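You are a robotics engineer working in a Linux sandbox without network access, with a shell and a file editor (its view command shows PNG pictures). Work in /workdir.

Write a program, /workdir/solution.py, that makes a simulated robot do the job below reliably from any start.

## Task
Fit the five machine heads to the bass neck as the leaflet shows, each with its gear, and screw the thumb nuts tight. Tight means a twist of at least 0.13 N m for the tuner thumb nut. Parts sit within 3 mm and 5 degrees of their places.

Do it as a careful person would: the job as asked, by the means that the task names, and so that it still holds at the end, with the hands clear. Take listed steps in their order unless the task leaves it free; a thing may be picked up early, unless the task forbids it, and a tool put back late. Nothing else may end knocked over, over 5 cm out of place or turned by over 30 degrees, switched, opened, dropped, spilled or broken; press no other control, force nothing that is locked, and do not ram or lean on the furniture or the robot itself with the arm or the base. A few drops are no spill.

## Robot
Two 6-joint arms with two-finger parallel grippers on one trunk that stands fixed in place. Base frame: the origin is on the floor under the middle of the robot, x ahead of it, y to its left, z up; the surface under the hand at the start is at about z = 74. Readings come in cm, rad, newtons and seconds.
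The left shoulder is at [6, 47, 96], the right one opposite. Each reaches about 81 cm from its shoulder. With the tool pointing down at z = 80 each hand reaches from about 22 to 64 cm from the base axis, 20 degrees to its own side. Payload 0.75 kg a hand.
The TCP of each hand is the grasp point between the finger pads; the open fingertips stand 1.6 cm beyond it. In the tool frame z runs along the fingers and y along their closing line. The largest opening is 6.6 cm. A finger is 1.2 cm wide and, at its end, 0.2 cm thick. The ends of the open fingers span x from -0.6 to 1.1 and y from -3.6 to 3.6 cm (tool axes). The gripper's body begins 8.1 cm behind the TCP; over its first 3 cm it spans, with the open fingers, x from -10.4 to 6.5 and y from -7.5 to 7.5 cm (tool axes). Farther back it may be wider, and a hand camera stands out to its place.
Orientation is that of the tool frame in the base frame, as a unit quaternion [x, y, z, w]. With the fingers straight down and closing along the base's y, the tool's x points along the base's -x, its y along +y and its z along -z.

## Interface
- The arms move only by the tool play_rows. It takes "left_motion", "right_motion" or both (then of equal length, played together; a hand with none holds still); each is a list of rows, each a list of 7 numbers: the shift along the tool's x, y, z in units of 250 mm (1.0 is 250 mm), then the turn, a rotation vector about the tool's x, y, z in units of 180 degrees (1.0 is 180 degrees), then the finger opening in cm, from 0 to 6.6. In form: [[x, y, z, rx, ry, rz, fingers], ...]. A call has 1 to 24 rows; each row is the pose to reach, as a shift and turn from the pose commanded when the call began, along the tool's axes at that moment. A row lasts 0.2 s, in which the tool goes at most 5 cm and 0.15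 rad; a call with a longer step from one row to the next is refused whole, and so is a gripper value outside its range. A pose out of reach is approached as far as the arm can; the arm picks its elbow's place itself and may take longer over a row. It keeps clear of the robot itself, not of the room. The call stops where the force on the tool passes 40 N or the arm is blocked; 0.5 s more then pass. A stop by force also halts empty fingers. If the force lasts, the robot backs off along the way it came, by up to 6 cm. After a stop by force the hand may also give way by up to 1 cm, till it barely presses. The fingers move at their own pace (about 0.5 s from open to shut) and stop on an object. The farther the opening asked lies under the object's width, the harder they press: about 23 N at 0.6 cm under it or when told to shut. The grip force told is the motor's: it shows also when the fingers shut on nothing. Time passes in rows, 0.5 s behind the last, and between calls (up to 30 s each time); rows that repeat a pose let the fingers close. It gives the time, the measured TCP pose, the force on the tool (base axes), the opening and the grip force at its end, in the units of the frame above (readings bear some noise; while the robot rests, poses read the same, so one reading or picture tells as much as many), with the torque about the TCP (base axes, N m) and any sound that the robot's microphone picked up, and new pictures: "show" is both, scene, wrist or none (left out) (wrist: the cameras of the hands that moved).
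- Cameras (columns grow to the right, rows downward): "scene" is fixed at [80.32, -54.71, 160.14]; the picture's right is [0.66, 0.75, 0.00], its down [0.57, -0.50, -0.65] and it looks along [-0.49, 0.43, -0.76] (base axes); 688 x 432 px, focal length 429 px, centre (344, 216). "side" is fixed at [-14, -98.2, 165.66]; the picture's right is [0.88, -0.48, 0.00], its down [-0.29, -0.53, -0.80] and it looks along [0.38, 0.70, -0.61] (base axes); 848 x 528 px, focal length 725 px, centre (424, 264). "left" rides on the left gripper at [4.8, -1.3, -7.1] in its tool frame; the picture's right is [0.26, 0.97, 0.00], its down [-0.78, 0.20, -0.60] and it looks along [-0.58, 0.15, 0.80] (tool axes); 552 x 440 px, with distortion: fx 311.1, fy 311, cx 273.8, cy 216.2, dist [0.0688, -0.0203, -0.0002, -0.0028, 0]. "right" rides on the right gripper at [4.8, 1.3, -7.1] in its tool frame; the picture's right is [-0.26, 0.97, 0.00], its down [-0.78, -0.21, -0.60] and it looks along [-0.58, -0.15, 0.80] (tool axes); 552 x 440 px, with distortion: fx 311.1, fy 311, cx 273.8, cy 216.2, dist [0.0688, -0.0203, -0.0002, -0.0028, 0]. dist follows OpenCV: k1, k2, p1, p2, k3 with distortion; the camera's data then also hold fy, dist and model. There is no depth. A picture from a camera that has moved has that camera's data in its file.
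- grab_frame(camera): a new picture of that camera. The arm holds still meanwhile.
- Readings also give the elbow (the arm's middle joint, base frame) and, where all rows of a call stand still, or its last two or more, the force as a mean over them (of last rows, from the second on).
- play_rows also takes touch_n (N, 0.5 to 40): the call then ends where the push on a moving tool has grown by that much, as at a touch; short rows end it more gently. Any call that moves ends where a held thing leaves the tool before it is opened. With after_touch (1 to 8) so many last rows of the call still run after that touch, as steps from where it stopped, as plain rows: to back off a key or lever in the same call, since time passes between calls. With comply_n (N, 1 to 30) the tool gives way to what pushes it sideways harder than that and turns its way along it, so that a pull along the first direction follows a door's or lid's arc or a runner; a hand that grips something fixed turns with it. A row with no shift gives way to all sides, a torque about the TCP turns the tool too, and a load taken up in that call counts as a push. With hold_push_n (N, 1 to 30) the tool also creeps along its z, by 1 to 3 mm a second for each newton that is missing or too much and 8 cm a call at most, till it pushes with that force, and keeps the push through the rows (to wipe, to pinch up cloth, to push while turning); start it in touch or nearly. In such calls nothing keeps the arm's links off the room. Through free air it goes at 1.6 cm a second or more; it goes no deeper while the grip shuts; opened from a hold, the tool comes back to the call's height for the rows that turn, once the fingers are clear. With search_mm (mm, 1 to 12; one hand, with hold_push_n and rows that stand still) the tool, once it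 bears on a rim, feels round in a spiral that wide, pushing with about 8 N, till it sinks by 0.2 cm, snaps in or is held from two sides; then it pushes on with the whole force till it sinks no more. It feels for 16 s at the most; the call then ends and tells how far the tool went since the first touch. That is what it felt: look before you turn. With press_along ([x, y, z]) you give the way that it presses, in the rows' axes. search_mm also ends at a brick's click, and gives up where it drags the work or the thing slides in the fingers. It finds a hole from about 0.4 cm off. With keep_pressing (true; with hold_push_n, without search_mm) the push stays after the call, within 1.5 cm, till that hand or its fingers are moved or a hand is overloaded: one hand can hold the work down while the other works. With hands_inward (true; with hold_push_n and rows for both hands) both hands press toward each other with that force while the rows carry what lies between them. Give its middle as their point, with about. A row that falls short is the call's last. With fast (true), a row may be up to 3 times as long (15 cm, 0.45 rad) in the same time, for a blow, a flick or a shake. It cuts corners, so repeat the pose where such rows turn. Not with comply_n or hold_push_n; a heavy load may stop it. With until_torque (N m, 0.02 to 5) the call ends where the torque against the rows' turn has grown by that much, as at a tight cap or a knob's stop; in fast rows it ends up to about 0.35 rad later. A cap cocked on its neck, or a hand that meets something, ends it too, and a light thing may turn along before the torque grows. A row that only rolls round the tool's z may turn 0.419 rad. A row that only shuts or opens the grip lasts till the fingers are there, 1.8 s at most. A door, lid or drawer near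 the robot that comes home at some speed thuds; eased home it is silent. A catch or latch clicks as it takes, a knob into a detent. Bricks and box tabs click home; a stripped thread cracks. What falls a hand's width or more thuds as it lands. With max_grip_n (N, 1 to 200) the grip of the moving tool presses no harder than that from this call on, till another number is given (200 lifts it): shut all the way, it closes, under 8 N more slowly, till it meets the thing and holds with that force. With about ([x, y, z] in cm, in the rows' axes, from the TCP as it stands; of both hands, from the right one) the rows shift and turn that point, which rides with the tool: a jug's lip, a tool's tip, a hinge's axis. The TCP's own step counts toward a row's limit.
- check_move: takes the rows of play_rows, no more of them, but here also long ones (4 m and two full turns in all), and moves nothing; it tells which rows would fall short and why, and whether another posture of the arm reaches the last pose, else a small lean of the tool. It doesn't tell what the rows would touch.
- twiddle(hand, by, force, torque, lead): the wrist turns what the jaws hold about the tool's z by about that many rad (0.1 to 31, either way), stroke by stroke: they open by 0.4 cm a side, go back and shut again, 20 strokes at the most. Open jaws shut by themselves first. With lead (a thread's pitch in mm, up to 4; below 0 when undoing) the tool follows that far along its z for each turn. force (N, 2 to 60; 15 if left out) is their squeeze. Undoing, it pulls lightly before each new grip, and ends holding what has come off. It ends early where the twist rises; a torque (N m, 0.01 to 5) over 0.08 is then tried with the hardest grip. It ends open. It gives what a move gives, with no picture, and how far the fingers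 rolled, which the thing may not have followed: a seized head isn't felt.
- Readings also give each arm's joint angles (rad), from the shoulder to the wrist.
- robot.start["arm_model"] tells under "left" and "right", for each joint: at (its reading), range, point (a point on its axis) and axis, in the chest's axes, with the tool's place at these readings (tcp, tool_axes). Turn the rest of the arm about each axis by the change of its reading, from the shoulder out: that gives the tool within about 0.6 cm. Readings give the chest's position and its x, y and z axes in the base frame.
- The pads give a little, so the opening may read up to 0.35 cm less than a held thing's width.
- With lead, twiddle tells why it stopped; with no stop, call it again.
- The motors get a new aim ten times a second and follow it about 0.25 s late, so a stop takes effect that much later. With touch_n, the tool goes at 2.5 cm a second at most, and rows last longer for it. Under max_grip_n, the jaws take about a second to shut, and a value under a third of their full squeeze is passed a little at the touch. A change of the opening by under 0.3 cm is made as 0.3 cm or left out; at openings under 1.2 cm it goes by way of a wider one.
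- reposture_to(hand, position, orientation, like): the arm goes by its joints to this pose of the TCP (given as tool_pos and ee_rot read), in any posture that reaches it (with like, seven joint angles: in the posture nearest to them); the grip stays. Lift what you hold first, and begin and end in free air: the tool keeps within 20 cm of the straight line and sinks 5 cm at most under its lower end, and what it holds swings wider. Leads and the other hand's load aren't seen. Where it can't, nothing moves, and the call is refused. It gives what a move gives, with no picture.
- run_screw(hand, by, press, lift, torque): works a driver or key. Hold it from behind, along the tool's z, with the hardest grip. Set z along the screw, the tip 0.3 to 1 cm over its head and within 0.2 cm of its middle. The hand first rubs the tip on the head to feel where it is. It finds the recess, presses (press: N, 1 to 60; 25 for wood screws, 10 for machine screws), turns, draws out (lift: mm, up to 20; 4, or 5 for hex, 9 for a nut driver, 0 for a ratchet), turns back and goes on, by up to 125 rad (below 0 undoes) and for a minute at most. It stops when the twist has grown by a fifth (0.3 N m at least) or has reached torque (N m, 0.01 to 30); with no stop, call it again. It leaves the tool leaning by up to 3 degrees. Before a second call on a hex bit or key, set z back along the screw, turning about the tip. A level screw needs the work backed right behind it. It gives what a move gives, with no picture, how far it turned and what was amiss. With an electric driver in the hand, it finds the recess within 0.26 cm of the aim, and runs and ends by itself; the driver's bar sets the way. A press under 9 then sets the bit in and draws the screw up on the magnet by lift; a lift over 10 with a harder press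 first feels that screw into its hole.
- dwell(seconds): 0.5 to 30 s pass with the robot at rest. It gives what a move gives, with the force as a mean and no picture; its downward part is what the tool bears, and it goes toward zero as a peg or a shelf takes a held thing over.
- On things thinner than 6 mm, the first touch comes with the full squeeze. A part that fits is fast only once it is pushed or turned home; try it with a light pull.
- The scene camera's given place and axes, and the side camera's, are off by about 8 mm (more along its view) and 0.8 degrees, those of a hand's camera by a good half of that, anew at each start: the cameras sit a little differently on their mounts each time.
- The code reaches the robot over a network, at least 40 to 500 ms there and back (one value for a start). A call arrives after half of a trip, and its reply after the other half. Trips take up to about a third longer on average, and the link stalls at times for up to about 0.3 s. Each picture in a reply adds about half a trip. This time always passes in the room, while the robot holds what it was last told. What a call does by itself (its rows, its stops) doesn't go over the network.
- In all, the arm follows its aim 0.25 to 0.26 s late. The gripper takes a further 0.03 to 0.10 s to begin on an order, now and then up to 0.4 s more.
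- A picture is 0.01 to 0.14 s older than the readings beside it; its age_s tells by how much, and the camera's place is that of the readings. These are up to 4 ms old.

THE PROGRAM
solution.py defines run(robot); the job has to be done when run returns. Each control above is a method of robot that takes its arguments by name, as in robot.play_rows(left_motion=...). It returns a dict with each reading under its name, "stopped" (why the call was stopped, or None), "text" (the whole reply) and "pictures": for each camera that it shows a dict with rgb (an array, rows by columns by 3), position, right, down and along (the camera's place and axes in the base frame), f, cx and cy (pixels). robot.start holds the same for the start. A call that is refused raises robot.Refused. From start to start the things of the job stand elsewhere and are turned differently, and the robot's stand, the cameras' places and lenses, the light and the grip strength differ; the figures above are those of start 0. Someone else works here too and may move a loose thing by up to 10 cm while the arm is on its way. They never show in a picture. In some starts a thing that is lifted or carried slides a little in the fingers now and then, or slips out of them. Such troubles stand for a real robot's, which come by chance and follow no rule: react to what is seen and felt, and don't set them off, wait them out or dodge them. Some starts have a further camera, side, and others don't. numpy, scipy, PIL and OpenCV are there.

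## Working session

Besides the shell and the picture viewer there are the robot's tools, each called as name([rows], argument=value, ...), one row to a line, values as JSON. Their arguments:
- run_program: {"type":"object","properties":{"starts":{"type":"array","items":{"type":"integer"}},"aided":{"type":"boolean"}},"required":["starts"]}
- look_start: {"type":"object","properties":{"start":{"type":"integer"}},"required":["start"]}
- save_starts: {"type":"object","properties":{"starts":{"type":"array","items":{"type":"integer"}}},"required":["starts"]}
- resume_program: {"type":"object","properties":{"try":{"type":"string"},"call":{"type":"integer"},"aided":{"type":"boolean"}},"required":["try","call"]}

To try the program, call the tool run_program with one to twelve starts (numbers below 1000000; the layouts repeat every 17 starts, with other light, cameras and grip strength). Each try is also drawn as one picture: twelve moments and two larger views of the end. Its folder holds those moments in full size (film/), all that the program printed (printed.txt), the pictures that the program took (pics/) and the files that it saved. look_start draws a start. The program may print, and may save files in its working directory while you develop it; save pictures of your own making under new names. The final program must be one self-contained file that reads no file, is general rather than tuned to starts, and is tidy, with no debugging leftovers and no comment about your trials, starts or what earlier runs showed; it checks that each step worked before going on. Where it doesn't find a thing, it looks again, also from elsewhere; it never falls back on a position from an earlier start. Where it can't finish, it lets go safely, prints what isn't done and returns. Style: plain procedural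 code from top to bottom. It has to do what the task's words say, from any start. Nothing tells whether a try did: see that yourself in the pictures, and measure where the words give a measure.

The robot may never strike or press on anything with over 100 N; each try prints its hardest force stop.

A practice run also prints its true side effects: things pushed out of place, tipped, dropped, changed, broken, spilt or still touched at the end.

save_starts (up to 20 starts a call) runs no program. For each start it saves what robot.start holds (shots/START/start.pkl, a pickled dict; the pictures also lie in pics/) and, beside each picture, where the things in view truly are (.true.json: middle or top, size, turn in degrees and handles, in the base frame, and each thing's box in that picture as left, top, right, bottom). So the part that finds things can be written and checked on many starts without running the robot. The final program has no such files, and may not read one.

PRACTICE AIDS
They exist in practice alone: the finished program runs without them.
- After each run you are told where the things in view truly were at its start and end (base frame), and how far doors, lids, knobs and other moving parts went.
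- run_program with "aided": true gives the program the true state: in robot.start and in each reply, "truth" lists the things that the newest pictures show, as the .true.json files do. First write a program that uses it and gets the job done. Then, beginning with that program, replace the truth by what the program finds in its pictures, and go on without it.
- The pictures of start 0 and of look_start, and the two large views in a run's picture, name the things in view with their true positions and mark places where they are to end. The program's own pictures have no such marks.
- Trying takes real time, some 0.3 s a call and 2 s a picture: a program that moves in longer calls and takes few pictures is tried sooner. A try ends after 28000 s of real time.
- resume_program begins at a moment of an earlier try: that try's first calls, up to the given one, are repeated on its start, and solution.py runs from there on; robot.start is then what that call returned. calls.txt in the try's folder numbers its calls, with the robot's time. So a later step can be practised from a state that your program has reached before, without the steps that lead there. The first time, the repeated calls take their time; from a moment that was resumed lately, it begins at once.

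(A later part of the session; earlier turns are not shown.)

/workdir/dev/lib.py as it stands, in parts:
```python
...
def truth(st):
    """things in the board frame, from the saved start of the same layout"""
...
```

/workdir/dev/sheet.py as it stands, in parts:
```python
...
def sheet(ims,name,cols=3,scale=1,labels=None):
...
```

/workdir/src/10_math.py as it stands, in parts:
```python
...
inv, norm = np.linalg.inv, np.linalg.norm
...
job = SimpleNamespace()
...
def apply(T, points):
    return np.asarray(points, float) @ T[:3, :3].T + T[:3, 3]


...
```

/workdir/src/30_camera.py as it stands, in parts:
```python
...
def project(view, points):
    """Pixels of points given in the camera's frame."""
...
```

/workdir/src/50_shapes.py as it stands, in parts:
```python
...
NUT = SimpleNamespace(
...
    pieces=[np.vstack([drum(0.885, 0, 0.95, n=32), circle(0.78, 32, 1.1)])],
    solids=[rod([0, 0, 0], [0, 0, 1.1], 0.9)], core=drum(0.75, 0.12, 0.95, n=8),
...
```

```bash
cd /workdir && cat src/40_holes.py src/45_survey.py
```

```text
# ---------------------------------------------------------------- the board and the calibration

PIN = np.array([0.0, 1.9, 0.0])
# Seats of a machine head, its paddle along the seat's x: the far side of the headstock comes first.
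SEATS = [pose(rot_z(a), [x, y, NECK_TOP]) for x, y, a in
         [(6.1, 11.6, 0), (6.1, 17.4, 0), (1.9, 9.6, np.pi), (1.9, 15.4, np.pi), (1.9, 21.2, np.pi)]]
RACK_SEATS = [pose(rot_z(np.pi), [x, y, RACK_TOP]) for x, y in
              [(-4.0, 41.8), (-4.0, 49.0), (12.0, 34.6), (12.0, 41.8), (12.0, 49.0)]]
HOLES = np.array([apply(T, p) for T in SEATS + RACK_SEATS for p in (np.zeros(3), PIN)])
HOLE_RADII = np.array([0.747, 0.252] * 5 + [0.782, 0.317] * 5)
HEADSTOCK = HOLES[:10].mean(0)
# Expected size of: the joints' offsets, the camera's shift and turn on its mount, the board's place,
# and the shift of the racks against the neck.
CALIBRATION_SPREAD = np.array([0.1, 0.02, 0.02, 0.06, 0.06, 0.04, 0.6, 0.6, 0.6, 0.009, 0.009, 0.009, 300, 300, 1, 0.15, 0.15, 0.05])


def dark_spots(view):
    """Pixel place and radius of each round dark spot on a bright ground."""
    green = cv2.GaussianBlur(view.rgb[..., 1].astype(np.float32), (0, 0), 0.6)
    ground = cv2.morphologyEx(green, cv2.MORPH_CLOSE, np.ones((51, 51), np.uint8))
    spots = []
    for share in (0.72, 0.55):
        dark = ((green < share * ground) & (ground > 100)).astype(np.uint8)
        for contour in cv2.findContours(dark, cv2.RETR_LIST, cv2.CHAIN_APPROX_NONE)[0]:
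            if len(contour) < 7:
                continue
            middle, (short, long), _ = cv2.fitEllipse(contour)
            if 0.35 * long < short and long < 60 and abs(cv2.contourArea(contour) / (np.pi * short * long / 4) - 1) < 0.1:
                if all(norm(np.subtract(middle, s[:2])) > 3 for s in spots):
                    spots.append((*middle, long / 2 + 0.5))
    return np.array(spots).reshape(-1, 3)


def hole_middle(view, C, k, near):
    """The pixel of hole k's middle, from its rim about the pixel near; None if the rim isn't whole."""
    local = apply(inv(C), HOLES[k] + np.vstack([circle(HOLE_RADII[k], 32), np.zeros(3)]))
    pixels = project(view, local)
    rim, middle = pixels[:-1], pixels[-1]
    along = np.roll(rim, 1, 0) - np.roll(rim, -1, 0)
    out = unit(np.stack([along[:, 1], -along[:, 0]], 1))
    out *= np.sign(((rim - middle) * out).sum(1))[:, None]
    bright = view.maps.setdefault("bright", view.rgb[..., :2].mean(2, dtype=np.float32))
    shift, steps = near - rim.mean(0), np.arange(-3.5, 3.6, 0.25)
    for _ in range(2):
        line = sample(bright, (rim + shift)[:, None] + steps[:, None] * out[:, None])
        rise, at = line[:, 8:] - line[:, :-8], steps[4:-4]
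        top = rise.max(1)
        w = np.maximum(rise - top[:, None] / 2, 0) * (abs(at - at[rise.argmax(1)][:, None]) < 1.6) + 1e-9
        offset, A = (w * at).sum(1) / w.sum(1), np.c_[out, np.ones(32)]
        good = (top > 10) & in_frame(view, rim + shift)
        if good.sum() < 28:
            return None
        fit = np.linalg.lstsq(A[good], offset[good], rcond=None)[0]
        shift += fit[:2]
    return middle + shift if (A @ fit - offset)[good].std() < 0.4 and abs(fit[2]) < 1.3 else None


def match_holes(view, reach, enough):
    """Tell which dark spots are which holes, if the board lies within reach of where it is thought."""
    C, spots = camera(view), dark_spots(view)
    if len(spots) < enough:
        return None
    places = on_level(view, C, spots[:, :2], NECK_TOP - 0.2)
    radii = spots[:, 2] * apply(inv(C), places)[:, 2] / view.K[0, 0]
    alike = abs(np.log(np.maximum(radii, 0.01)[:, None] / HOLE_RADII)) < 0.45
    tries = []
    for i, k in zip(*np.nonzero(alike & (HOLE_RADII > 0.5))):
        shift = (places[i] - HOLES[k]) * [1, 1, 0]
        for angle in (0, -0.06, 0.06) if reach > 1 else (0,):
            if norm(shift) < reach:
                moved = apply(turned(pose(p=-shift), [0, 0, angle], HOLES[k]), places)
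                miss = norm(moved[:, None, :2] - HOLES[:, :2], axis=2) + 9 * ~alike
                tries.append((np.maximum(1 - (miss.min(0) / 0.8) ** 2, 0).sum(), shift, miss))
    if not tries:
        return None
    score, shift, miss = max(tries, key=lambda t: t[0])
    rival = max([t[0] for t in tries if norm(t[1] - shift) > 1.5], default=0)
    if score < 0.75 * enough or score < rival + 1:
        return None
    middles = {k: hole_middle(view, shifted(C, -shift), k, spots[miss[:, k].argmin(), :2])
               for k in np.nonzero(miss.min(0) < 0.8)[0]}
    view.holes = {k: p for k, p in middles.items() if p is not None}
    return shift if len(view.holes) >= enough - 1 else None


def hole_misses(view, calibration):
    k = np.array(list(view.holes))
    seen = project(view, apply(inv(camera(view, calibration)), HOLES[k] + (k >= 10)[:, None] * calibration[15:18]))
    return (seen - np.array(list(view.holes.values()))).ravel()


def calibrate(hand, view):
    """Use the holes in this picture, if there are any, to improve the arm's calibration."""
    arm = job.arm[hand]
    n = len(arm.views)
    shift = match_holes(view, 40 if n == 0 else 3.5 if n < 5 else 1.0, 7 if n == 0 else 5 if n < 5 else 3)
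    if shift is None:
        return False
    start = arm.calibration.copy()
    if n == 0:
        start[12:15] += shift
    views = arm.views + [view]

    def misses(c):
        return np.concatenate([hole_misses(v, c) for v in views])

    rough = solve(misses, start, CALIBRATION_SPREAD, 10.0, 4)[0] if n < 6 else start
    calibration, information = solve(misses, rough, CALIBRATION_SPREAD, 0.4, 3)
    if np.median(abs(hole_misses(view, calibration))) > 1.5:
        return False
    arm.views, arm.calibration, arm.information = views, calibration, information
    return True


def axes_for(lean, toward, roll):
    """Axes whose z points down, leaning toward a bearing, and whose x points away from the bearing roll."""
    return turn(lean * np.array([np.sin(toward), -np.cos(toward), 0])) @ rot_z(roll) @ DOWN


BEARINGS = np.arange(-180, 180, 20) * np.pi / 180
CAMERA_AXES = np.array([axes_for(lean, toward, roll) for lean in (0.15, 0.4, 0.65, 0.85)
                        for toward in BEARINGS[::1 if lean > 0.5 else 2] for roll in BEARINGS])


def viewpoints(hand, target, distance_, steepest=0.9):
    """Tool poses from which the hand's camera has a free view of the target."""
    arm = job.arm[hand]
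    R = CAMERA_AXES[-CAMERA_AXES[:, 2, 2] > np.cos(steepest)]
    C = np.tile(np.eye(4), (len(R), 1, 1))
    C[:, :3, :3], C[:, :3, 3] = R, target - R @ (distance_ * unit([0, -0.33 if arm.part else -0.12, 1]))
    T = C @ inv(mount(hand))
    good = slack(joints_for(hand, T)) > 0.1
    C, T = C[good], T[good]
    if len(T):
        sight = target + unit(C[:, None, :3, 3] - target) * np.arange(1.5, 9)[:, None]
        T = T[(distance(FURNITURE, sight).min(1) > 0.6) & (room(T, hand_points(hand, arm.width)[::2], obstacles()) > 1.8)]
    return T


def look(hand, target, distance_, count=1, steepest=0.9):
    """Pictures of the target from well different directions."""
    if not job.arm[OTHER[hand]].part:
        park(OTHER[hand])
    arm = job.arm[hand]
    for farther in (1, 1.2, 1.5, 1.9):
        choices = viewpoints(hand, target, distance_ * farther, steepest)
        if len(choices) > 15:
            break
    if not len(choices):
        raise Trouble("the %s hand's camera can't get a view" % hand)
    joints, directions = joints_for(hand, choices), unit((choices @ mount(hand))[:, :3, 3] - target)
    views, apart = [], np.full(len(choices), 1.0)
    for _ in range(count):
        k = np.argmax(apart - 0.1 * abs(joints - arm.q).max(1) + 0.3 * np.minimum(slack(joints), 0.4))
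        travel(hand, choices[k])
        views.append(snap(hand))
        apart = np.minimum(apart, norm(directions - directions[k], axis=1))
    return views


def find_board(hand):
    """Look about until the holes of the headstock are found."""
    s = SIDE[hand]
    for x, y in [(51, 3), (51, 3 + 10 * s), (51, 3 - 10 * s), (60, 0), (42, 0), (55, -20), (55, 25)]:
        for roll, distance_ in ((0.5 * s, 30), (1.0 * s, 25)):
            R = axes_for(0.05, roll, roll)
            q = inverse(hand, pose(R, [x, y, NECK_TOP] - R @ apply(MOUNT[hand], [0, 0, distance_])))
            if slack(q) > -0.1:
                follow(hand, thinned(hand, joint_way(job.arm[hand].q, q)))
                if calibrate(hand, snap(hand)):
                    return
    raise Trouble("the %s hand's camera doesn't find the headstock" % hand)


def calibrate_arm(hand, count=10):
    """Take the pictures of the holes that teach the most about the arm."""
    arm = job.arm[hand]
    random, choices, lessons = np.random.default_rng(0), [], []
    targets = [(HEADSTOCK, d) for d in (15, 17, 19, 22, 26)] + [(HOLES[10:14].mean(0), 20), (HOLES[14:].mean(0), 22)]
    for target, distance_ in targets[:7 if hand == "left" else 5]:
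        poses = viewpoints(hand, target, distance_, 0.7)
        poses = poses[room(poses, gripper_points(WIDE)[::3], [CLUTTER]) > 2.5] if len(poses) else poses
        choices += list(random.permutation(poses)[:18])
    for T in choices:
        view = SimpleNamespace(**{**vars(arm.views[0]), "q": joints_for(hand, T), "maps": {}})
        pixels = project(view, apply(inv(camera(view)), HOLES))
        free = (pixels[:, 1] < 140) | (abs(pixels[:, 0] - view.K[0, 2]) < 0.45 * pixels[:, 1])
        view.holes = {k: pixels[k] for k in np.nonzero(in_frame(view, pixels, 15) & free)[0]}
        J = np.stack([hole_misses(view, arm.calibration + 1e-5 * e) / 1e-5 for e in np.eye(18)], 1) \
            if len(view.holes) > 5 else np.zeros((1, 18))
        lessons.append(J.T @ J / 0.5 ** 2)
    for _ in range(min(3 * count, len(choices))):
        if len(arm.views) >= count:
            return
        ways = abs(joints_for(hand, np.array(choices)) - arm.q).max(1)
        gains = np.linalg.slogdet(arm.information + np.array(lessons))[1] - np.linalg.slogdet(arm.information)[1]
        k = np.argmax(gains / (1 + ways * (3 if len(arm.views) < 3 else 0.5)))
        lessons.pop(k)
        try:
            travel(hand, choices.pop(k))
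        except Trouble:
            continue
        calibrate(hand, snap(hand))
    raise Trouble("the %s arm can't be calibrated" % hand)
```

```bash
cd /workdir && cat src/50_shapes.py src/55_find.py
```

```text
# ---------------------------------------------------------------- the parts and their outlines in a picture

def drum(radius, low, high, at=(0, 0), n=24):
    return np.vstack([circle(radius, n, low), circle(radius, n, high)]) + [*at, 0]


def head_pieces():
    """A machine head as convex pieces: z along its stud, x toward its paddle, the origin under its plate."""
    ring = drum(0.42, 0, 0.17, n=12)
    plate = np.vstack([ring + [x, y, 0] for x in (-1.12, 1.12) for y in (-1.03, 2.11)])
    paddle = np.vstack([drum(0.94, -0.18, 0.18, n=32), drum(1, -0.09, 0.09, n=32)])
    a = np.arctan2(paddle[:, 1], paddle[:, 0])
    paddle[:, :2] *= (1 - 0.035 * np.cos(3 * a) - 0.013 * np.cos(5 * a))[:, None] * [1.527, 1.675]
    return [plate, np.vstack([drum(0.69, -3.01, 0), circle(0.62, 24, -3.08)]), drum(0.33, 0.17, 0.82), drum(0.21, 0.82, 1.5),
            drum(0.17, -0.54, 0, PIN[:2]), paddle + [5.35, 1.94, 0.69],
            drum(0.39, -1.23, 1.23, (1.94, 0.69))[:, [2, 0, 1]], drum(0.27, 1.47, 4.0, (1.94, 0.69))[:, [2, 0, 1]],
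            corners((1.23, 1.47), (1.53, 2.35), (0.17, 1.16)), corners((-1.47, -1.23), (1.53, 2.35), (0.17, 1.16))]


HEAD = SimpleNamespace(
    name="machine head", look="metal", size=7.0, faint=0.42, middle=np.array([1.5, 1.0, 0.0]), pieces=head_pieces(),
    solids=[box([-1.54, -1.45, 0], [1.54, 2.53, 0.18]), rod([0, 0, -3.15], [0, 0, 0], 0.7), rod([0, 0, 0], [0, 0, 1.6], 0.34),
            box([-1.48, 1.53, 0], [1.48, 2.35, 1.17]), rod([1.4, 1.94, 0.7], [4, 1.94, 0.7], 0.27),
            rod([5.3, 1.94, 0.5], [5.3, 1.94, 0.9], 1.68), rod([0, 1.9, -0.55], [0, 1.9, 0], 0.2)],
    core=np.vstack([corners((-1.1, 0, 1.1), (-1, 0.5, 2), [0.1]), corners((-0.3, 0.3), [0], (-1, -1.8, -2.7)), [[0, 0, 1.1]],
                    corners((-1, 0, 1, 2.2, 3.2), [1.94], [0.7]), circle(1.15, 8) + [5.35, 1.94, 0.69], [[5.35, 1.94, 0.69]]]),
    usual=RACK_SEATS, turns=Rotation.random(4000, random_state=0).as_matrix(), doubt=[1, 1, 1, 0.3, 0.3, 0.3])
AXIS_TURNS = np.array([np.eye(3)] + [rot_z(a) @ rot_y(tilt) for tilt in (0.5, 1.0, np.pi / 2) for a in np.arange(12) * np.pi / 6])
GEAR = SimpleNamespace(
    name="gear", look="brass", size=2.7, faint=0.55, middle=np.array([0, 0, 0.35]), pieces=[drum(1.31, 0, 0.7, n=40)],
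    solids=[rod([0, 0, 0], [0, 0, 0.7], 1.36)], core=drum(1.1, 0.1, 0.6, n=8),
    usual=[pose(p=peg) for peg in PEGS], turns=AXIS_TURNS, doubt=[1, 1, 1, 0.2, 0.2, 1e-3])
NUT = SimpleNamespace(
    name="thumb nut", look="black", size=2.0, faint=0.55, middle=np.array([0, 0, 0.55]),
    pieces=[np.vstack([drum(0.885, 0, 0.95, n=32), circle(0.78, 32, 1.1)])],
    solids=[rod([0, 0, 0], [0, 0, 1.1], 0.9)], core=drum(0.75, 0.12, 0.95, n=8),
    usual=[], turns=AXIS_TURNS, doubt=[1, 1, 1, 0.2, 0.2, 1e-3])
# Colour differences count in full at an edge; brightness, which highlights spoil, counts a little.
EDGE_COLOURS = {"metal": np.float32([[1, -0.5, 0.08], [-1, -0.5, 0.08], [0, 0.95, 0.05]]),
                "brass": np.float32([[0.3, -0.5, 0.1], [-0.3, -0.5, 0.1], [0, 1.0, 0.05]]),
                "black": np.float32([[0.6, 0, 0], [0, 0.6, 0], [0, 0, 0.4]])}


def hull_mask(view, hulls):
    mask = np.zeros(view.rgb.shape[:2], np.uint8)
    for hull in hulls:
        cv2.fillConvexPoly(mask, np.round(np.clip(hull, -3000, 3000) * 16).astype(np.int32), 1, shift=4)
    return mask


def hidden(view):
    """The pixels that the fingers of either hand cover."""
    if "hidden" not in view.maps:
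        levels, hulls = np.r_[1.62, np.arange(1, -6.1, -0.5)], []
        other = inv(camera(view)) @ true_pose(OTHER[view.hand], view.other[0])
        for M, width in [(inv(mount(view.hand)), view.width)] + [(other, view.other[1])] * int(other[2, 3] > 5):
            for side in (-1, 1):
                pixels = project(view, apply(M, finger(side, width, levels)))
                pixels = pixels.reshape(len(levels), -1, 2).astype(np.float32)
                hulls += [cv2.convexHull(np.vstack(pixels[k:k + 2]))[:, 0] for k in range(len(levels) - 1)]
        view.maps["hidden"] = cv2.dilate(hull_mask(view, hulls), np.ones((7, 7), np.uint8))
    return view.maps["hidden"]


def likeness(view, look):
    """For each pixel, 0 to 1: how much it looks like bright metal, brass or black plastic."""
    if look not in view.maps:
        rgb = cv2.GaussianBlur(view.rgb * view.gains, (0, 0), 0.7)
        red, blue = tints(rgb)
        green = rgb[..., 1]
        if look == "metal":
            like = np.exp(-0.5 * (np.where(red > 0, red / 0.25, red / 0.1) ** 2 + (np.minimum(blue - 0.03, 0) / 0.1) ** 2))
        elif look == "brass":
            like = np.maximum(np.clip((-blue - 0.25) / 0.25, 0, 1), np.clip((green - 225) / 20, 0, 1))
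        else:
            like = np.clip((0.5 - red) / 0.25, 0, 1) * np.clip((150 - green) / 40, 0, 1) * np.clip((red + 0.14) / 0.08, 0, 1)
            like = np.maximum(like * np.clip((blue + 0.25) / 0.1, 0, 1), np.clip((50 - rgb.max(2)) / 20, 0, 1))
        view.maps[look] = like.astype(np.float32)
    return view.maps[look]


def outline(view, M, shape, spacing=2.5):
    """The visible outline of a part at M in the camera's frame: its points, their pixels and normals."""
    hulls, rows = [], []
    for piece in shape.pieces:
        pixels = project(view, apply(M, piece))
        order = cv2.convexHull(pixels.astype(np.float32), returnPoints=False)[:, 0]
        loop = np.r_[order, order[0]]
        sides = np.diff(pixels[loop], axis=0) + 1e-9
        length = np.r_[0, np.cumsum(norm(sides, axis=1))]
        at = np.arange(spacing / 2, min(length[-1], 2000), spacing)
        k = np.searchsorted(length, at) - 1
        share = ((at - length[k]) / (length[k + 1] - length[k]))[:, None]
        rows.append(np.c_[piece[loop[k]] * (1 - share) + piece[loop[k + 1]] * share, unit(sides[k][:, ::-1] * [1, -1])])
        hulls.append(pixels[order])
    rows = np.vstack(rows)
    pixels = project(view, apply(M, rows[:, :3]))
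    beside = pixels + 2.2 * rows[:, 3:]
    seen = in_frame(view, beside)
    x, y = np.round(beside[seen]).astype(int).T
    seen[seen] = (hull_mask(view, hulls) | hidden(view))[y, x] == 0
    return rows[seen, :3], pixels[seen], rows[seen, 3:]


def edges(view, look, pixels, normals, reach):
    """How far along each normal the part's edge lies, and how clear it is."""
    if "edge " + look not in view.maps:
        view.maps["edge " + look] = (view.rgb * view.gains) @ EDGE_COLOURS[look]
    steps = np.arange(-reach - 2, reach + 2.1, 0.5)
    lines = pixels[:, None] + steps[:, None] * normals[:, None]
    colour, like, at = sample(view.maps["edge " + look], lines), sample(likeness(view, look), lines), steps[4:-4]
    change = norm(colour[:, 5:-3] - colour[:, 3:-5], axis=2)
    merit = np.sqrt(change) * np.maximum(like[:, :-8] - like[:, 8:] + 0.15, 0.02) * np.exp(-0.5 * (at / reach) ** 2)
    change *= abs(at - at[merit.argmax(1)][:, None]) < 1.3
    w = np.maximum(change - change.max(1, keepdims=True) / 2, 0) + 1e-9
    return (w * at).sum(1) / w.sum(1), np.clip(merit.max(1) / 2, 0, 1)


def fit(shape, sights, T, spread, reaches):
    """Fit a part's pose to sights, each a view with the pose of T's frame in its camera.

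    Gives the pose, the share of the outline that lies on an edge, and the outline's length.
    """
    x, share, length = np.zeros(6), 0.0, 0
    for reach in reaches:
        found = []
        for view, M in sights:
            points, pixels, normals = outline(view, M @ nudged(T, x), shape, max(2.0, reach / 2))
            if len(points):
                offset, weight = edges(view, shape.look, pixels, normals, reach)
                found.append((view, M, points, pixels + offset[:, None] * normals, normals, weight))
        if not found:
            return T, 0.0, 0

        def misses(y):
            P = nudged(T, y)
            return np.concatenate([((project(view, apply(M @ P, points)) - goal) * normals).sum(1) * weight
                                   for view, M, points, goal, normals, weight in found])

        x = solve(misses, x, spread, max(reach / 5, 0.5), 2)[0]
        weight = np.concatenate([f[5] for f in found])
        share, length = np.mean(weight * (abs(misses(x)) < 1.2 * weight)), len(weight)
    return nudged(T, x), float(share), length


def on_board(views):
    return [(view, inv(camera(view))) for view in views]


def in_hand(views):
    return [(view, inv(mount(view.hand))) for view in views]


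# ---------------------------------------------------------------- finding the parts

def evidence(views, look, points, blur):
    """How much the pictures agree that each point has this look."""
    flat = points.reshape(len(points), -1, 3)
    total, count = np.zeros(flat.shape[:2], np.float32), np.zeros(flat.shape[:2], np.float32)
    for view in views:
        local = apply(inv(camera(view)), flat)
        pixels = project(view, local)
        seen = (in_frame(view, pixels) & (local[..., 2] > 4)) * (1 - sample(hidden(view).astype(np.float32), pixels))
        like = cv2.GaussianBlur(likeness(view, look), (0, 0), blur * view.K[0, 0] / max(np.median(local[..., 2]), 10))
        total += seen * np.log(sample(like, pixels) + 0.08)
        count += seen
    return (np.exp(total / np.maximum(count, 0.01)) - 0.08).reshape(points.shape[:-1]) * (count > 0.5).reshape(points.shape[:-1])


def candidates(views, shape, low, high):
    """Places in a stretch of the bench where such a part may lie, the likeliest first."""
    cell = 0.3
    xs, ys, zs = np.arange(low[0], high[0], cell), np.arange(low[1], high[1], cell), np.arange(74.5, 80.6, 0.7)
    points = np.stack(np.meshgrid(xs, ys, zs, indexing="ij"), -1)
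    height = distance(FURNITURE, points)
    field = evidence(views, shape.look, points, 0.15) * (height > 0.25) * (height < shape.size / 2)
    field *= (distance(obstacles()[len(FURNITURE):], points, 1.0) > 0.6).all(2, keepdims=True)
    top = ndimage.gaussian_filter(field.max(2), shape.size / 4 / cell) - ndimage.gaussian_filter(field.max(2), shape.size * 0.7 / cell)
    peaks = np.argwhere((top == ndimage.maximum_filter(top, int(0.7 * shape.size / cell))) & (top > 0.06))
    levels = ndimage.gaussian_filter(field, [shape.size / 4 / cell] * 2 + [0.5]).argmax(2)
    return [points[i, j, levels[i, j]] for i, j in sorted(peaks, key=lambda p: -top[tuple(p)])]


def cover(views, shape, T):
    """How much of the part's silhouette has its look, and by how many square cm that outweighs the rest."""
    sums = np.zeros(3)
    for view, M in views:
        hulls = [cv2.convexHull(project(view, apply(M @ T, piece)).astype(np.float32))[:, 0] for piece in shape.pieces]
        like = likeness(view, shape.look)[hull_mask(view, hulls) > hidden(view)]
        sums += like.sum(), len(like), (2 * like - 1).sum() * (apply(M @ T, shape.middle)[2] / view.K[0, 0]) ** 2
    return sums[0] / max(sums[1], 1), sums[2] / len(views)


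def guesses(views, shape, near, count):
    """Rough poses that put the part's core where the pictures show its look."""
    cell, half = 0.25, 32
    steps = np.arange(-half, half + 1) * cell
    field = evidence(views, shape.look, near + np.stack(np.meshgrid(steps, steps, steps, indexing="ij"), -1), 0.2).ravel()
    strides = np.array([len(steps) ** 2, len(steps), 1])
    reach = np.arange(-4, 5) * (2 if shape is HEAD else 1)
    shifts = corners(reach, reach, reach[1:-1] * 1.5).astype(int)
    cores = np.round((shape.core - shape.middle) @ np.swapaxes(shape.turns, 1, 2) / cell).astype(int)
    starts, moves = ((cores + half) @ strides).astype(np.int32), (shifts @ strides).astype(np.int32)
    lows = (shape.turns[:, 2] @ (np.vstack(shape.pieces)[::3] - shape.middle).T).min(1)
    scores = np.stack([field[starts + m].mean(1) for m in moves], 1)
    scores[near[2] + shifts[:, 2] * cell + lows[:, None] < TABLE_TOP - 0.5] = 0
    found = []
    for k in np.argsort(-scores.max(1))[:count]:
        R = shape.turns[k]
        found.append(pose(R, near + shifts[scores[k].argmax()] * cell - R @ shape.middle))
    return found


def locate(views, shape, near, likely=()):
    """The pose of the part that lies near a place, and how well it fits (0 to 1)."""
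    views = [v for v in views if in_frame(v, project(v, apply(inv(camera(v)), near)), 20)]
    sights, tried, best = on_board(views), [], (None, 0.0, -np.inf)
    if not views:
        return best[:2]
    rough = sorted(guesses(views, shape, near, 120), key=lambda T: -cover(sights, shape, T)[1])
    for T in [T for T in [*likely, *shape.usual] if norm(apply(T, shape.middle) - near) < shape.size] + rough:
        if len(tried) < 8 and all(gap(T, other)[1] > 0.5 for other in tried):
            tried.append(T)
            T, share, _ = fit(shape, sights, T, shape.doubt, [10, 8, 6, 4, 3, 2])
            like, area = cover(sights, shape, T)
            if area * (0.5 + share) > best[2]:
                best = T, min(share, like), area * (0.5 + share)
    return best[:2]


def middle_of(part):
    return apply(part.T, part.shape.middle)


def nearer_hand(place):
    return min(SIDE, key=lambda hand: norm((shoulder(hand) - job.arm[hand].calibration[12:15] - place)[:2]))


def overlaps(shape, T, parts):
    solids = [s for p in parts for s in placed(p.T, p.shape.solids)]
    return bool(solids) and np.mean(distance(solids, apply(T, shape.core)) < 0.35) > 0.15


def survey(shapes, spread=0.0):
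    """Look over the whole bench and list the loose parts of these shapes anew."""
    views, random = [], np.random.default_rng(job.surveys)
    job.surveys += 1
    for x, y in [(-10, 4), (-10, -12), (-10, -28), (10, -28), (10, -12), (10, 4),
                 (10, 21), (-10, 20), (-10, 37), (-10, 54), (8, 56), (9, 39)]:
        target = np.array([x, y, MAT_TOP + 1]) + random.uniform(-spread, spread, 3) * [1, 1, 0]
        try:
            views += look(nearer_hand(target), target, 30, 1, 0.45 if spread == 0 else 0.7)
        except Trouble as trouble:
            print("skipped a view:", trouble)
    list_parts(views, shapes, (-23, -45), (18, 70))


def list_parts(views, shapes, low, high):
    """List anew the loose parts that these pictures show in a stretch of the bench."""
    job.parts = [p for p in job.parts if p.seat is not None or all(p.shape is not shape for shape in shapes) or
                 not (np.all(low < middle_of(p)[:2]) and np.all(middle_of(p)[:2] < high))]
    for shape in shapes:
        tried = []
        for _ in range(2):
            places = [p for p in candidates(views, shape, low, high) if all(norm(p - old) > 0.5 for old in tried)][:12]
            tried += places
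            for T, quality in sorted([locate(views, shape, p) for p in places], key=lambda f: -f[1]):
                if quality > shape.faint and not overlaps(shape, T, job.parts):
                    job.parts.append(SimpleNamespace(shape=shape, T=T, quality=quality, seat=None, tries=0))
            if sum(p.shape is shape for p in job.parts) >= len(SEATS):
                break
```

```bash
cd /workdir && cat dev/init.py dev/tools.py dev/lib.py dev/build.py dev/show.py; cat exp/e12.py
```

```text
def begin(robot):
    job.robot, job.parts, job.surveys = robot, [], 0
    job.arm = {hand: SimpleNamespace(calibration=np.r_[np.zeros(12), 46.0, -14.0, np.zeros(4)], views=[], casts=[np.zeros(3)],
                                     opening=WIDE, way=np.zeros(6), bias=np.zeros(6), part=None, hold=None,
                                     information=np.diag(CALIBRATION_SPREAD ** -2.0)) for hand in SIDE}
    note(robot.start)
    for arm in job.arm.values():
        arm.aim = arm.read
# ---- development helpers
import pickle as _pk, time as _time, os as _os
np.set_printoptions(suppress=True, precision=3, linewidth=200)
class Counted:
    def __init__(self, robot, n=0):
        self.r, self.n, self.start, self.Refused = robot, n, robot.start, robot.Refused
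    def __getattr__(self, name):
        f = getattr(self.r, name)
        def g(**kw):
            self.n += 1
            return f(**kw)
        return g
LOG = []
def keep(view, tag='', **kw):
    LOG.append(dict(tag=tag, view=view, C=camera(view), n=job.robot.n, tools={h: tool(h) for h in SIDE}, q={h: job.arm[h].q for h in SIDE},
                    widths={h: job.arm[h].width for h in SIDE}, **kw))
    return view
def _strip():
    for a in job.arm.values():
        for v in a.views: v.maps = {}
    for e in LOG:
        if 'view' in e: e['view'].maps = {}
def save():
    _strip()
    _pk.dump(dict(log=LOG, arm=job.arm), open('log.pkl', 'wb'))
def checkpoint(name):
    _strip()
    d = {k: v for k, v in vars(job).items() if k not in ('robot', 'reply')}
    d['_looks'] = [p.shape.look for p in job.parts]
    _pk.dump(dict(job=d, n=job.robot.n), open('cp_%s.pkl' % name, 'wb'))
    print('checkpoint', name, 'call', job.robot.n, 'clock', job.reply['clock'])
def restore(robot, path):
    d = _pk.load(open(path, 'rb'))
    vars(job).update(d['job'])
    job.robot = Counted(robot, d['n'])
    for p in job.parts: p.shape = dict(metal=HEAD, brass=GEAR, black=NUT)[p.shape.look]
    note(robot.start)
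    for a in job.arm.values():
        if not hasattr(a,'way'): a.way, a.bias = np.zeros(6), np.zeros(6)
def tell(hand, tag='', goal=None):
    a = job.arm[hand]; T = tool(hand)
    s = '' if goal is None else ' miss %s %s' % ((T[:3, 3] - goal[:3, 3]).round(2), np.degrees(turn_of(T[:3, :3] @ goal[:3, :3].T)).round(1))
    print('%d t%.0f %s %s at %s F %s M %s w %.2f g %.0f%s %s' % (job.robot.n, job.reply['clock'], hand[0], tag, T[:3, 3].round(2), a.force, a.moment, a.width, job.reply[hand + '_grip_force'], s, job.reply['stopped'] or ''))
def said():
    t=job.reply['text']; return ' | '.join(l for l in t.split('\n') if not any(l.startswith(p) for p in ('clock','left_','right_','chest','left joints','right joints')))
import sys,glob,pickle,time; sys.path.insert(0,'/workdir/dev')
for _f in sorted(glob.glob('/workdir/src/*.py')): exec(compile(open(_f).read(),_f,'exec'))
if 'begin' not in globals(): exec(open('/workdir/dev/init.py').read())
from sheet import sheet
from plot import plot
np.set_printoptions(suppress=True,precision=3,linewidth=200)
exec(open('/workdir/dev/rect.py').read())
exec(open('/workdir/dev/mock.py').read())
import json
def truth(st):
    """things in the board frame, from the saved start of the same layout"""
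    T={}
    for f in glob.glob('/workdir/shots/%d/pics/*.true.json'%(st%17)):
        for t in json.load(open(f))['things']: T[(t['name'],tuple(t['centre']))]=t
    B=[(43.1,-17.5),(43.1,-12.5),(48.1,-17.5),(48.1,-22.5),(48.1,-7.5),(38.1,-12.5),(48.1,-17.5),(53.1,-12.5),(48.1,-17.5),(48.1,-12.5),(48.1,-7.5),(48.1,-17.5),(58.1,-17.5),(43.1,-2.5),(48.1,-12.5),(48.1,-17.5),(43.1,-7.5)][st%17]
    out={'machine head':[],'tuner gear':[],'tuner thumb nut':[]}
    for (n,c),t in T.items():
        if n in out: out[n].append((np.array(c)-[*B,0],t['tilt'],t['yaw']))
    return dict(metal=out['machine head'],brass=out['tuner gear'],black=out['tuner thumb nut']),B
import sys,glob
parts=[open(f).read() for f in sorted(glob.glob('/workdir/src/*.py'))]
txt=''.join(parts)
if len(sys.argv)>1:
    if 'def begin(' not in txt: txt+=open('/workdir/dev/init.py').read()
    txt+='\n'+open('/workdir/dev/tools.py').read()
    for f in sys.argv[1:]: txt+='\n'+open(f).read()
open('/workdir/solution.py','w').write(txt.rstrip()+'\n')
compile(txt,'solution.py','exec')
exec(open('/workdir/dev/lib.py').read())
run=sys.argv[1]; tags=sys.argv[2].split(','); cols=int(sys.argv[3]); sc=float(sys.argv[4]); pad=int(sys.argv[5]) if len(sys.argv)>5 else 0
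d=pickle.load(open(glob.glob('runs/%s*/log.pkl'%run)[0],'rb')); L=d['log']; job.arm=d['arm']
SH={'metal':HEAD,'brass':GEAR,'black':NUT}; ims=[];lab=[]
for e in L:
    if tags!=['all'] and e['tag'] not in tags and str(e['n']) not in tags: continue
    v=e['view']; sh=SH[e.get('shape','metal')]
    if 'H' in e or 'held' in e:
        M=inv(e['C'])@e['H'] if 'H' in e else inv(mount(v.hand))@e['held']
        ims.append(draw(v,M,sh,sc,pad,full=not pad))
    else: ims.append(cv2.resize(v.rgb,None,fx=sc if not pad else 0.6,fy=sc if not pad else 0.6))
    lab.append('%d %s'%(e['n'],e['tag']))
sheet(ims,'v/a.png',cols,labels=lab)
def run(robot):
    begin(Counted(robot))
    try:
        park('right'); find_board('left'); calibrate_arm('left')
        job.arm['right'].calibration[12:15]=job.arm['left'].calibration[12:15]
        park('left'); find_board('right'); calibrate_arm('right')
        survey([HEAD,GEAR,NUT])
        checkpoint('over')
        for p in job.parts:
            m=middle_of(p); print(p.shape.name,m.round(1),round(p.quality,2))
            if p.shape is not GEAR or m[1]>-10:
                try:
                    for v in look(nearer_hand(m),m,18 if p.shape is HEAD else 14,3): keep(v,'close',H=p.T,shape=p.shape.look,part=job.parts.index(p) if 0 else id(p))
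                except Trouble as e: print(e)
    finally:
        save()
```

View /workdir/start0/pics/000_side.png

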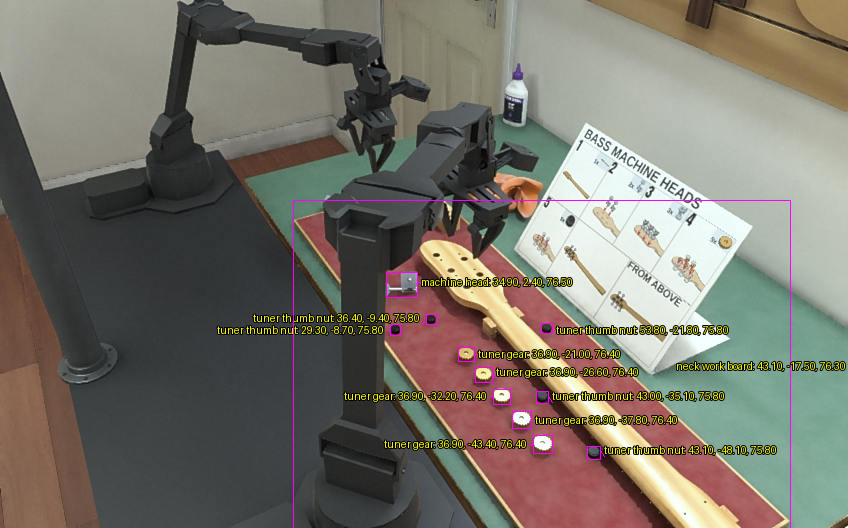

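```bash
cd /workdir && cat dev/mock.py dev/rect.py dev/sheet.py dev/plot.py; ls runs exp shots; ls runs/024_start10; tail -30 runs/024_start10/calls.txt
```

```text
class Mock:
    """kinematics only"""
    class Refused(Exception): pass
    def __init__(s,q):
        s.T={h:forward(h,q[h]) for h in SIDE}; s.w={h:6.6 for h in SIDE}; s.n=0; s.rows=0; s.start=s.reply(); s.trace=[]
    def reply(s,text=''):
        r=dict(stopped=None,text=text,clock=s.rows*0.2+s.n*0.7)
        for h in SIDE:
            r[h+'_tool_pos']=s.T[h][:3,3]; r[h+'_ee_rot']=Rotation.from_matrix(s.T[h][:3,:3]).as_quat(); r[h+'_width']=s.w[h]
            r[h+'_joint angles']=np.insert(inverse(h,s.T[h]),2,0); r[h+'_contact_force']=np.zeros(3); r[h+'_moment']=np.zeros(3); r[h+'_grip_force']=0
        return r
    def play_rows(s,**kw):
        s.n+=1
        for h in SIDE:
            if h+'_motion' in kw:
                T0=last=s.T[h]; assert 1<=len(kw[h+'_motion'])<=24
                for r in kw[h+'_motion']:
                    T=T0@pose(turn(np.array(r[3:6])*np.pi),np.array(r[:3])*25); g=gap(last,T); assert g[0]<=5 and g[1]<=0.15,g
                    last=T; s.rows+=1; s.trace.append((h,T))
                s.T[h]=T; s.w[h]=r[6]
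        return s.reply()
def mock_from(arms):
    job.arm=arms; m=Mock({h:arms[h].q for h in SIDE}); job.robot=m; note(m.start)
    for a in arms.values(): a.aim=a.read
    return m
def rectify(view,C,T,u,v,ur,vr,off=(0,0,0),res=40,grid=1.0,gain=1.0):
    """picture on the plane through off spanned by u,v of frame T"""
    a=np.arange(ur[0],ur[1],1/res); b=np.arange(vr[0],vr[1],1/res)
    P=np.array(off,float)+a[None,:,None]*np.array(u,float)+b[:,None,None]*np.array(v,float)
    px=project(view,apply(inv(C)@T,P.reshape(-1,3))).reshape(len(b),len(a),2).astype(np.float32)
    im=cv2.remap(view.rgb,px[...,0],px[...,1],cv2.INTER_CUBIC)
    im=(255*(im/255.)**(1/gain)).astype(np.uint8)
    if grid:
        ov=im.copy()
        for x in np.arange(np.ceil(ur[0]/grid)*grid,ur[1],grid):
            X=int(round((x-ur[0])*res)); cv2.line(ov,(X,0),(X,len(b)),(0,255,0) if abs(x)>1e-6 else (255,0,0)); cv2.putText(im,'%g'%x,(X+2,len(b)-4),0,0.4,(255,255,0)); cv2.putText(ov,'%g'%x,(X+2,len(b)-4),0,0.4,(255,255,0))
        for y in np.arange(np.ceil(vr[0]/grid)*grid,vr[1],grid):
            Y=int(round((y-vr[0])*res)); cv2.line(ov,(0,Y),(len(a),Y),(0,255,0) if abs(y)>1e-6 else (255,0,0)); cv2.putText(im,'%g'%y,(2,Y-2),0,0.4,(255,255,0)); cv2.putText(ov,'%g'%y,(2,Y-2),0,0.4,(255,255,0))
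        im=cv2.addWeighted(im,0.65,ov,0.35,0)
    return im
def draw(view,M,shape,scale=3,pad=15,label=None,full=False):
    _,px,_=outline(view,M,shape,4)
    if full or not len(px): lo=np.zeros(2,int); hi=np.array([552,440])
    else: lo=np.maximum(px.min(0).astype(int)-pad,0); hi=px.max(0).astype(int)+pad
    im=cv2.resize(view.rgb[lo[1]:hi[1],lo[0]:hi[0]],None,fx=scale,fy=scale,interpolation=cv2.INTER_CUBIC)
    for p in px: cv2.circle(im,tuple(((p-lo+0.5)*scale*16-8).astype(int)),14,(0,255,0),-1,cv2.LINE_AA,4)
    return im
import sys,cv2,numpy as np
def sheet(ims,name,cols=3,scale=1,labels=None):
    L=[]
    for i,im in enumerate(ims):
        im=cv2.imread(im) if isinstance(im,str) else np.ascontiguousarray(im[...,::-1])
        if scale!=1: im=cv2.resize(im,None,fx=scale,fy=scale,interpolation=cv2.INTER_CUBIC if scale>1 else cv2.INTER_AREA)
        if labels is not None: cv2.putText(im,str(labels[i]),(3,16),0,0.55,(0,255,255),1)
        L.append(im)
    h=max(i.shape[0] for i in L); w=max(i.shape[1] for i in L)
    L=[cv2.copyMakeBorder(i,0,h-i.shape[0],0,w-i.shape[1],0) for i in L]
    while len(L)%cols: L.append(L[0]*0)
    cv2.imwrite(name,np.vstack([np.hstack(L[i:i+cols]) for i in range(0,len(L),cols)]))
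if __name__=='__main__':
    sheet(sys.argv[4:],sys.argv[1],int(sys.argv[2]),float(sys.argv[3]),[a.split('/')[-1][:-4] for a in sys.argv[4:]])
import numpy as np,cv2
COL=[(200,0,0),(0,140,0),(0,0,220),(0,160,200),(180,0,180),(120,120,0),(0,0,0)]
def plot(series,w=500,h=300,title='',dots=True,lines=True):
    im=np.full((h,w,3),255,np.uint8)
    X=np.concatenate([np.asarray(s[0],float) for s in series]);Y=np.concatenate([np.asarray(s[1],float) for s in series])
    x0,x1,y0,y1=X.min(),X.max()+1e-9,Y.min(),Y.max()+1e-9
    f=lambda x,y:(int(45+(x-x0)/(x1-x0)*(w-55)),int(h-20-(y-y0)/(y1-y0)*(h-40)))
    for t in np.linspace(0,1,5):
        y=y0+t*(y1-y0); cv2.line(im,f(x0,y),f(x1,y),(225,225,225)); cv2.putText(im,'%.3g'%y,(0,f(x0,y)[1]),0,0.38,(0,0,0))
        x=x0+t*(x1-x0); cv2.line(im,f(x,y0),f(x,y1),(225,225,225)); cv2.putText(im,'%.3g'%x,(f(x,y0)[0]-15,h-4),0,0.38,(0,0,0))
    if y0<0<y1: cv2.line(im,f(x0,0),f(x1,0),(150,150,150))
    for k,(x,y) in enumerate(series):
        P=[f(a,b) for a,b in zip(x,y)]
        if lines:
            for a,b in zip(P,P[1:]): cv2.line(im,a,b,COL[k%7],1,cv2.LINE_AA)
        if dots:
            for a in P: cv2.circle(im,a,2,COL[k%7],-1)
    cv2.putText(im,title,(50,13),0,0.45,(0,0,0))
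    return im[...,::-1]
exp:
e1.py
e10.py
e11.py
e12.py
e2.py
e3.py
e4.py
e5.py
e6.py
e7.py
e8.py
e9.py

runs:
002_start1
003_start0
004_start0
005_start0
006_start0
006_start1
006_start2
006_start3
007_start0
007_start13
007_start3
008_start3
008_start9
009_start3
010_start9
011_start9
012_start9
013_start9
014_start9
015_start9
016_start9
017_start9
018_start9
019_start9
020_start9
021_start9
022_start0
022_start10
022_start12
022_start3
023_start0
023_start10
023_start12
023_start3
024_start10
024_start12
024_start15

shots:
0
1
10
11
12
13
14
15
16
2
3
4
5
6
7
8
9
calls.txt
cp_over.pkl
film
film.png
log.pkl
pics
printed.txt
solution.py
140 361.9 s play_rows
141 362.9 s play_rows
142 367.4 s play_rows
143 368.3 s play_rows
144 373.9 s play_rows
145 379.6 s play_rows
146 381.1 s play_rows
147 382.0 s play_rows
148 384.0 s play_rows
149 384.9 s play_rows
150 389.3 s play_rows
151 390.2 s play_rows
152 393.8 s play_rows
153 399.3 s play_rows
154 404.8 s play_rows
155 405.9 s play_rows
156 411.4 s play_rows
157 412.3 s play_rows
158 416.7 s play_rows
159 417.6 s play_rows
160 419.8 s play_rows
161 420.7 s play_rows
162 425.1 s play_rows
163 427.6 s play_rows
164 428.5 s play_rows
165 434.2 s play_rows
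166 435.3 s play_rows
167 436.2 s play_rows
168 439.3 s play_rows
169 440.2 s play_rows
```

```bash
cd /workdir && cat > /tmp/a.py <<'E'
exec(open('/workdir/dev/lib.py').read())
for st in range(17):
    T,B=truth(st)
    print(st,B,'H',' '.join('(%.0f,%.0f,%.1f t%.0f y%.0f)'%(*c,t,y) for c,t,y in T['metal']))
    print('      N',' '.join('(%.1f,%.1f,%.1f t%.0f)'%(*c,t) for c,t,y in T['black']), 'G',len(T['brass']), [ (c.round(1).tolist(),t) for c,t,y in T['brass'] if abs(c[0]+6.2)>0.3 or t>3])
E
python3 /tmp/a.py; grep -n "reach" -r runs/024_start1*/printed.txt runs/024_start1*/calls.txt | head
```

```text
0 (43.1, -17.5) H (0,57,75.2 t58 y135) (7,44,76.5 t58 y110) (-8,20,76.5 t58 y-120) (-9,51,75.6 t26 y-36) (-6,34,76.5 t58 y176)
      N (-6.7,8.1,75.8 t0) (10.7,-4.3,75.8 t0) (-13.8,8.8,75.8 t0) (-0.1,-17.6,75.8 t0) (0.0,-30.6,75.8 t0) G 5 []
1 (43.1, -12.5) H (6,52,75.8 t57 y169) (0,42,76.3 t30 y175) (-9,26,76.5 t58 y101) (-3,51,77.6 t3 y-88) (-14,37,76.5 t58 y-52)
      N (14.3,4.9,75.8 t0) (-15.1,-6.9,75.8 t0) (-5.4,0.9,75.8 t0) (10.9,-0.4,75.8 t0) (-11.6,-33.4,75.8 t0) G 5 []
2 (48.1, -17.5) H (7,60,75.2 t58 y97) (-10,32,76.5 t58 y-95) (6,34,76.5 t58 y-10) (-10,55,75.8 t78 y79) (-12,24,76.5 t58 y160)
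      N (-0.6,0.4,75.8 t0) (-18.4,-9.3,74.5 t0) (12.0,-5.8,75.8 t0) (-5.6,3.9,75.8 t0) (-0.4,-29.3,75.8 t0) G 5 []
3 (48.1, -22.5) H (12,56,75.1 t45 y-103) (9,41,77.9 t0 y-90) (9,34,77.9 t0 y-90) (-9,58,75.2 t58 y49) (-12,12,76.5 t58 y-151)
      N (11.6,-6.6,75.8 t0) (-0.5,-5.7,75.8 t0) (-5.9,4.7,75.8 t0) (-12.4,-23.2,75.8 t0) (-18.6,-16.5,74.5 t0) G 5 []
4 (48.1, -7.5) H (8,55,75.0 t29 y-118) (9,41,77.6 t3 y83) (-14,20,76.5 t59 y88) (-15,49,75.8 t57 y-131) (-14,38,76.5 t60 y102)
      N (-7.2,2.4,75.8 t0) (-0.4,-7.4,75.8 t0) (-12.3,-19.5,75.8 t0) (-13.8,8.5,75.8 t0) (-6.2,-30.2,75.8 t0) G 5 []
5 (38.1, -12.5) H (13,56,75.1 t40 y-163) (-1,36,76.5 t58 y-111) (10,36,77.8 t9 y135) (-5,60,75.2 t58 y74) (-16,19,75.8 t57 y-121)
      N (-11.1,6.7,75.8 t0) (-1.2,-10.4,75.8 t0) (9.3,0.1,75.8 t0) (-11.7,-1.9,75.8 t0) (-10.1,-27.8,75.8 t0) G 5 []
6 (48.1, -17.5) H (12,53,77.5 t64 y-56) (3,40,76.5 t58 y179) (-15,28,76.5 t61 y128) (-8,57,75.1 t41 y-129) (-10,42,76.5 t58 y-122)
      N (-7.2,5.6,75.8 t0) (8.9,-6.9,75.8 t0) (7.9,-3.1,75.8 t0) (-18.2,-20.7,74.5 t0) (-12.0,-30.6,75.8 t0) G 5 []
7 (53.1, -12.5) H (3,53,75.7 t35 y-108) (9,41,77.9 t0 y-90) (12,31,77.8 t8 y95) (-7,50,77.6 t3 y58) (-18,38,75.8 t78 y147)
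      N (-3.6,3.1,75.8 t0) (-1.0,-7.2,75.8 t0) (0.3,-17.0,75.8 t0) (-1.9,6.7,75.8 t0) (-4.9,-33.6,75.8 t0) G 5 []
8 (48.1, -17.5) H (8,51,75.5 t19 y-19) (9,41,77.9 t0 y-90) (-15,21,75.7 t35 y56) (-8,53,75.8 t57 y171) (-9,37,76.3 t30 y-22)
      N (-3.0,10.4,75.8 t0) (-9.6,4.3,75.8 t0) (10.8,-0.3,75.8 t0) (-15.1,10.9,75.8 t0) (-5.2,-31.2,75.8 t0) G 5 []
9 (48.1, -12.5) H (14,57,75.2 t58 y29) (9,41,77.9 t0 y-90) (9,34,77.9 t0 y-90) (-4,58,75.2 t58 y58) (-7,34,76.5 t58 y-149)
      N (11.8,7.2,75.8 t0) (-5.0,2.3,75.8 t0) (-6.8,10.5,75.8 t0) (8.2,-14.9,75.8 t0) (-10.3,-32.5,75.8 t0) G 5 []
10 (48.1, -7.5) H (10,57,75.2 t58 y123) (-13,39,76.5 t58 y-54) (8,31,77.6 t3 y95) (-2,57,75.2 t58 y148) (-16,18,75.8 t57 y-126)
      N (-18.5,3.0,74.5 t0) (-18.2,10.1,74.8 t90) (-16.2,-13.4,75.8 t0) (10.9,0.6,75.8 t0) (-16.0,-32.8,75.8 t0) G 5 []
11 (48.1, -17.5) H (10,56,75.0 t39 y-142) (8,38,76.5 t58 y131) (-12,20,76.5 t58 y42) (1,55,75.8 t60 y164) (-13,33,76.5 t58 y176)
      N (-7.0,5.8,75.8 t0) (-1.6,-11.6,75.8 t0) (10.2,-0.6,75.8 t0) (-16.2,-6.6,75.8 t0) (-2.4,-25.3,75.8 t0) G 5 []
12 (58.1, -17.5) H (11,60,75.2 t58 y17) (-10,27,76.5 t58 y156) (-18,33,75.8 t78 y133) (-5,55,75.2 t58 y47) (-15,43,75.7 t35 y58)
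      N (-16.3,-13.3,75.8 t0) (10.2,5.5,75.8 t0) (-2.3,-5.8,75.8 t0) (-15.5,-17.7,75.8 t0) (-13.4,-31.2,75.8 t0) G 5 []
13 (43.1, -2.5) H (15,52,75.5 t55 y-7) (2,45,76.3 t37 y160) (9,31,77.6 t3 y94) (1,57,75.2 t58 y22) (-9,30,76.5 t58 y58)
      N (12.9,-5.4,75.8 t0) (-11.5,5.3,75.8 t0) (-15.8,-17.0,75.8 t0) (10.7,1.6,75.8 t0) (-15.2,-26.4,75.8 t0) G 5 []
14 (48.1, -12.5) H (-17,47,75.8 t57 y-95) (14,39,77.6 t3 y-114) (-11,26,76.5 t58 y-155) (-4,52,77.2 t18 y-84) (-1,38,77.6 t3 y177)
      N (11.0,5.2,75.8 t0) (-18.4,-1.7,74.5 t0) (-2.4,-3.6,75.8 t0) (-13.7,0.6,75.8 t0) (-16.5,-27.4,75.8 t0) G 5 []
15 (48.1, -17.5) H (8,57,75.2 t58 y127) (2,43,76.5 t58 y13) (4,30,76.5 t58 y-124) (-3,58,75.2 t58 y39) (-13,32,76.5 t58 y-112)
      N (-10.0,4.8,75.8 t0) (-4.9,6.6,75.8 t0) (-17.8,-19.5,74.9 t107) (-11.6,-22.5,75.8 t0) (-0.7,-31.0,75.8 t0) G 5 []
16 (43.1, -7.5) H (8,55,75.8 t78 y66) (6,41,77.6 t4 y91) (16,28,75.8 t57 y30) (-12,54,75.8 t78 y56) (-19,37,75.8 t78 y138)
      N (-2.4,2.4,75.8 t0) (-8.3,7.5,75.8 t0) (-16.7,-5.7,75.8 t0) (-14.9,-10.5,75.8 t0) (-10.2,-23.9,75.8 t0) G 5 []
runs/024_start10/printed.txt:16:the right hand was stopped: out of reach
runs/024_start15/printed.txt:3:the left hand was stopped: out of reach
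```

```bash
cd /workdir && cat > /tmp/a.py <<'E'
exec(open('/workdir/dev/lib.py').read())
ims=[];lab=[]
for run in ['024_start10','024_start12','024_start15']:
    d=pickle.load(open('runs/%s/log.pkl'%run,'rb')); job.arm=d['arm']
    for e in d['log']:
        if e['shape']=='black':
            v=e['view']; p=project(v,apply(inv(e['C']),apply(e['H'],NUT.middle))).astype(int)
            im=cv2.copyMakeBorder(v.rgb,50,50,50,50,0)[p[1]+10:p[1]+90,p[0]+10:p[0]+90]
            ims.append(cv2.resize(im,None,fx=1.6,fy=1.6,interpolation=cv2.INTER_CUBIC)); lab.append(run[-2:]+' %d'%e['n'])
sheet(ims,'v/a.png',9,labels=lab); print(len(ims))
E
python3 /tmp/a.py
```

```text
42
```

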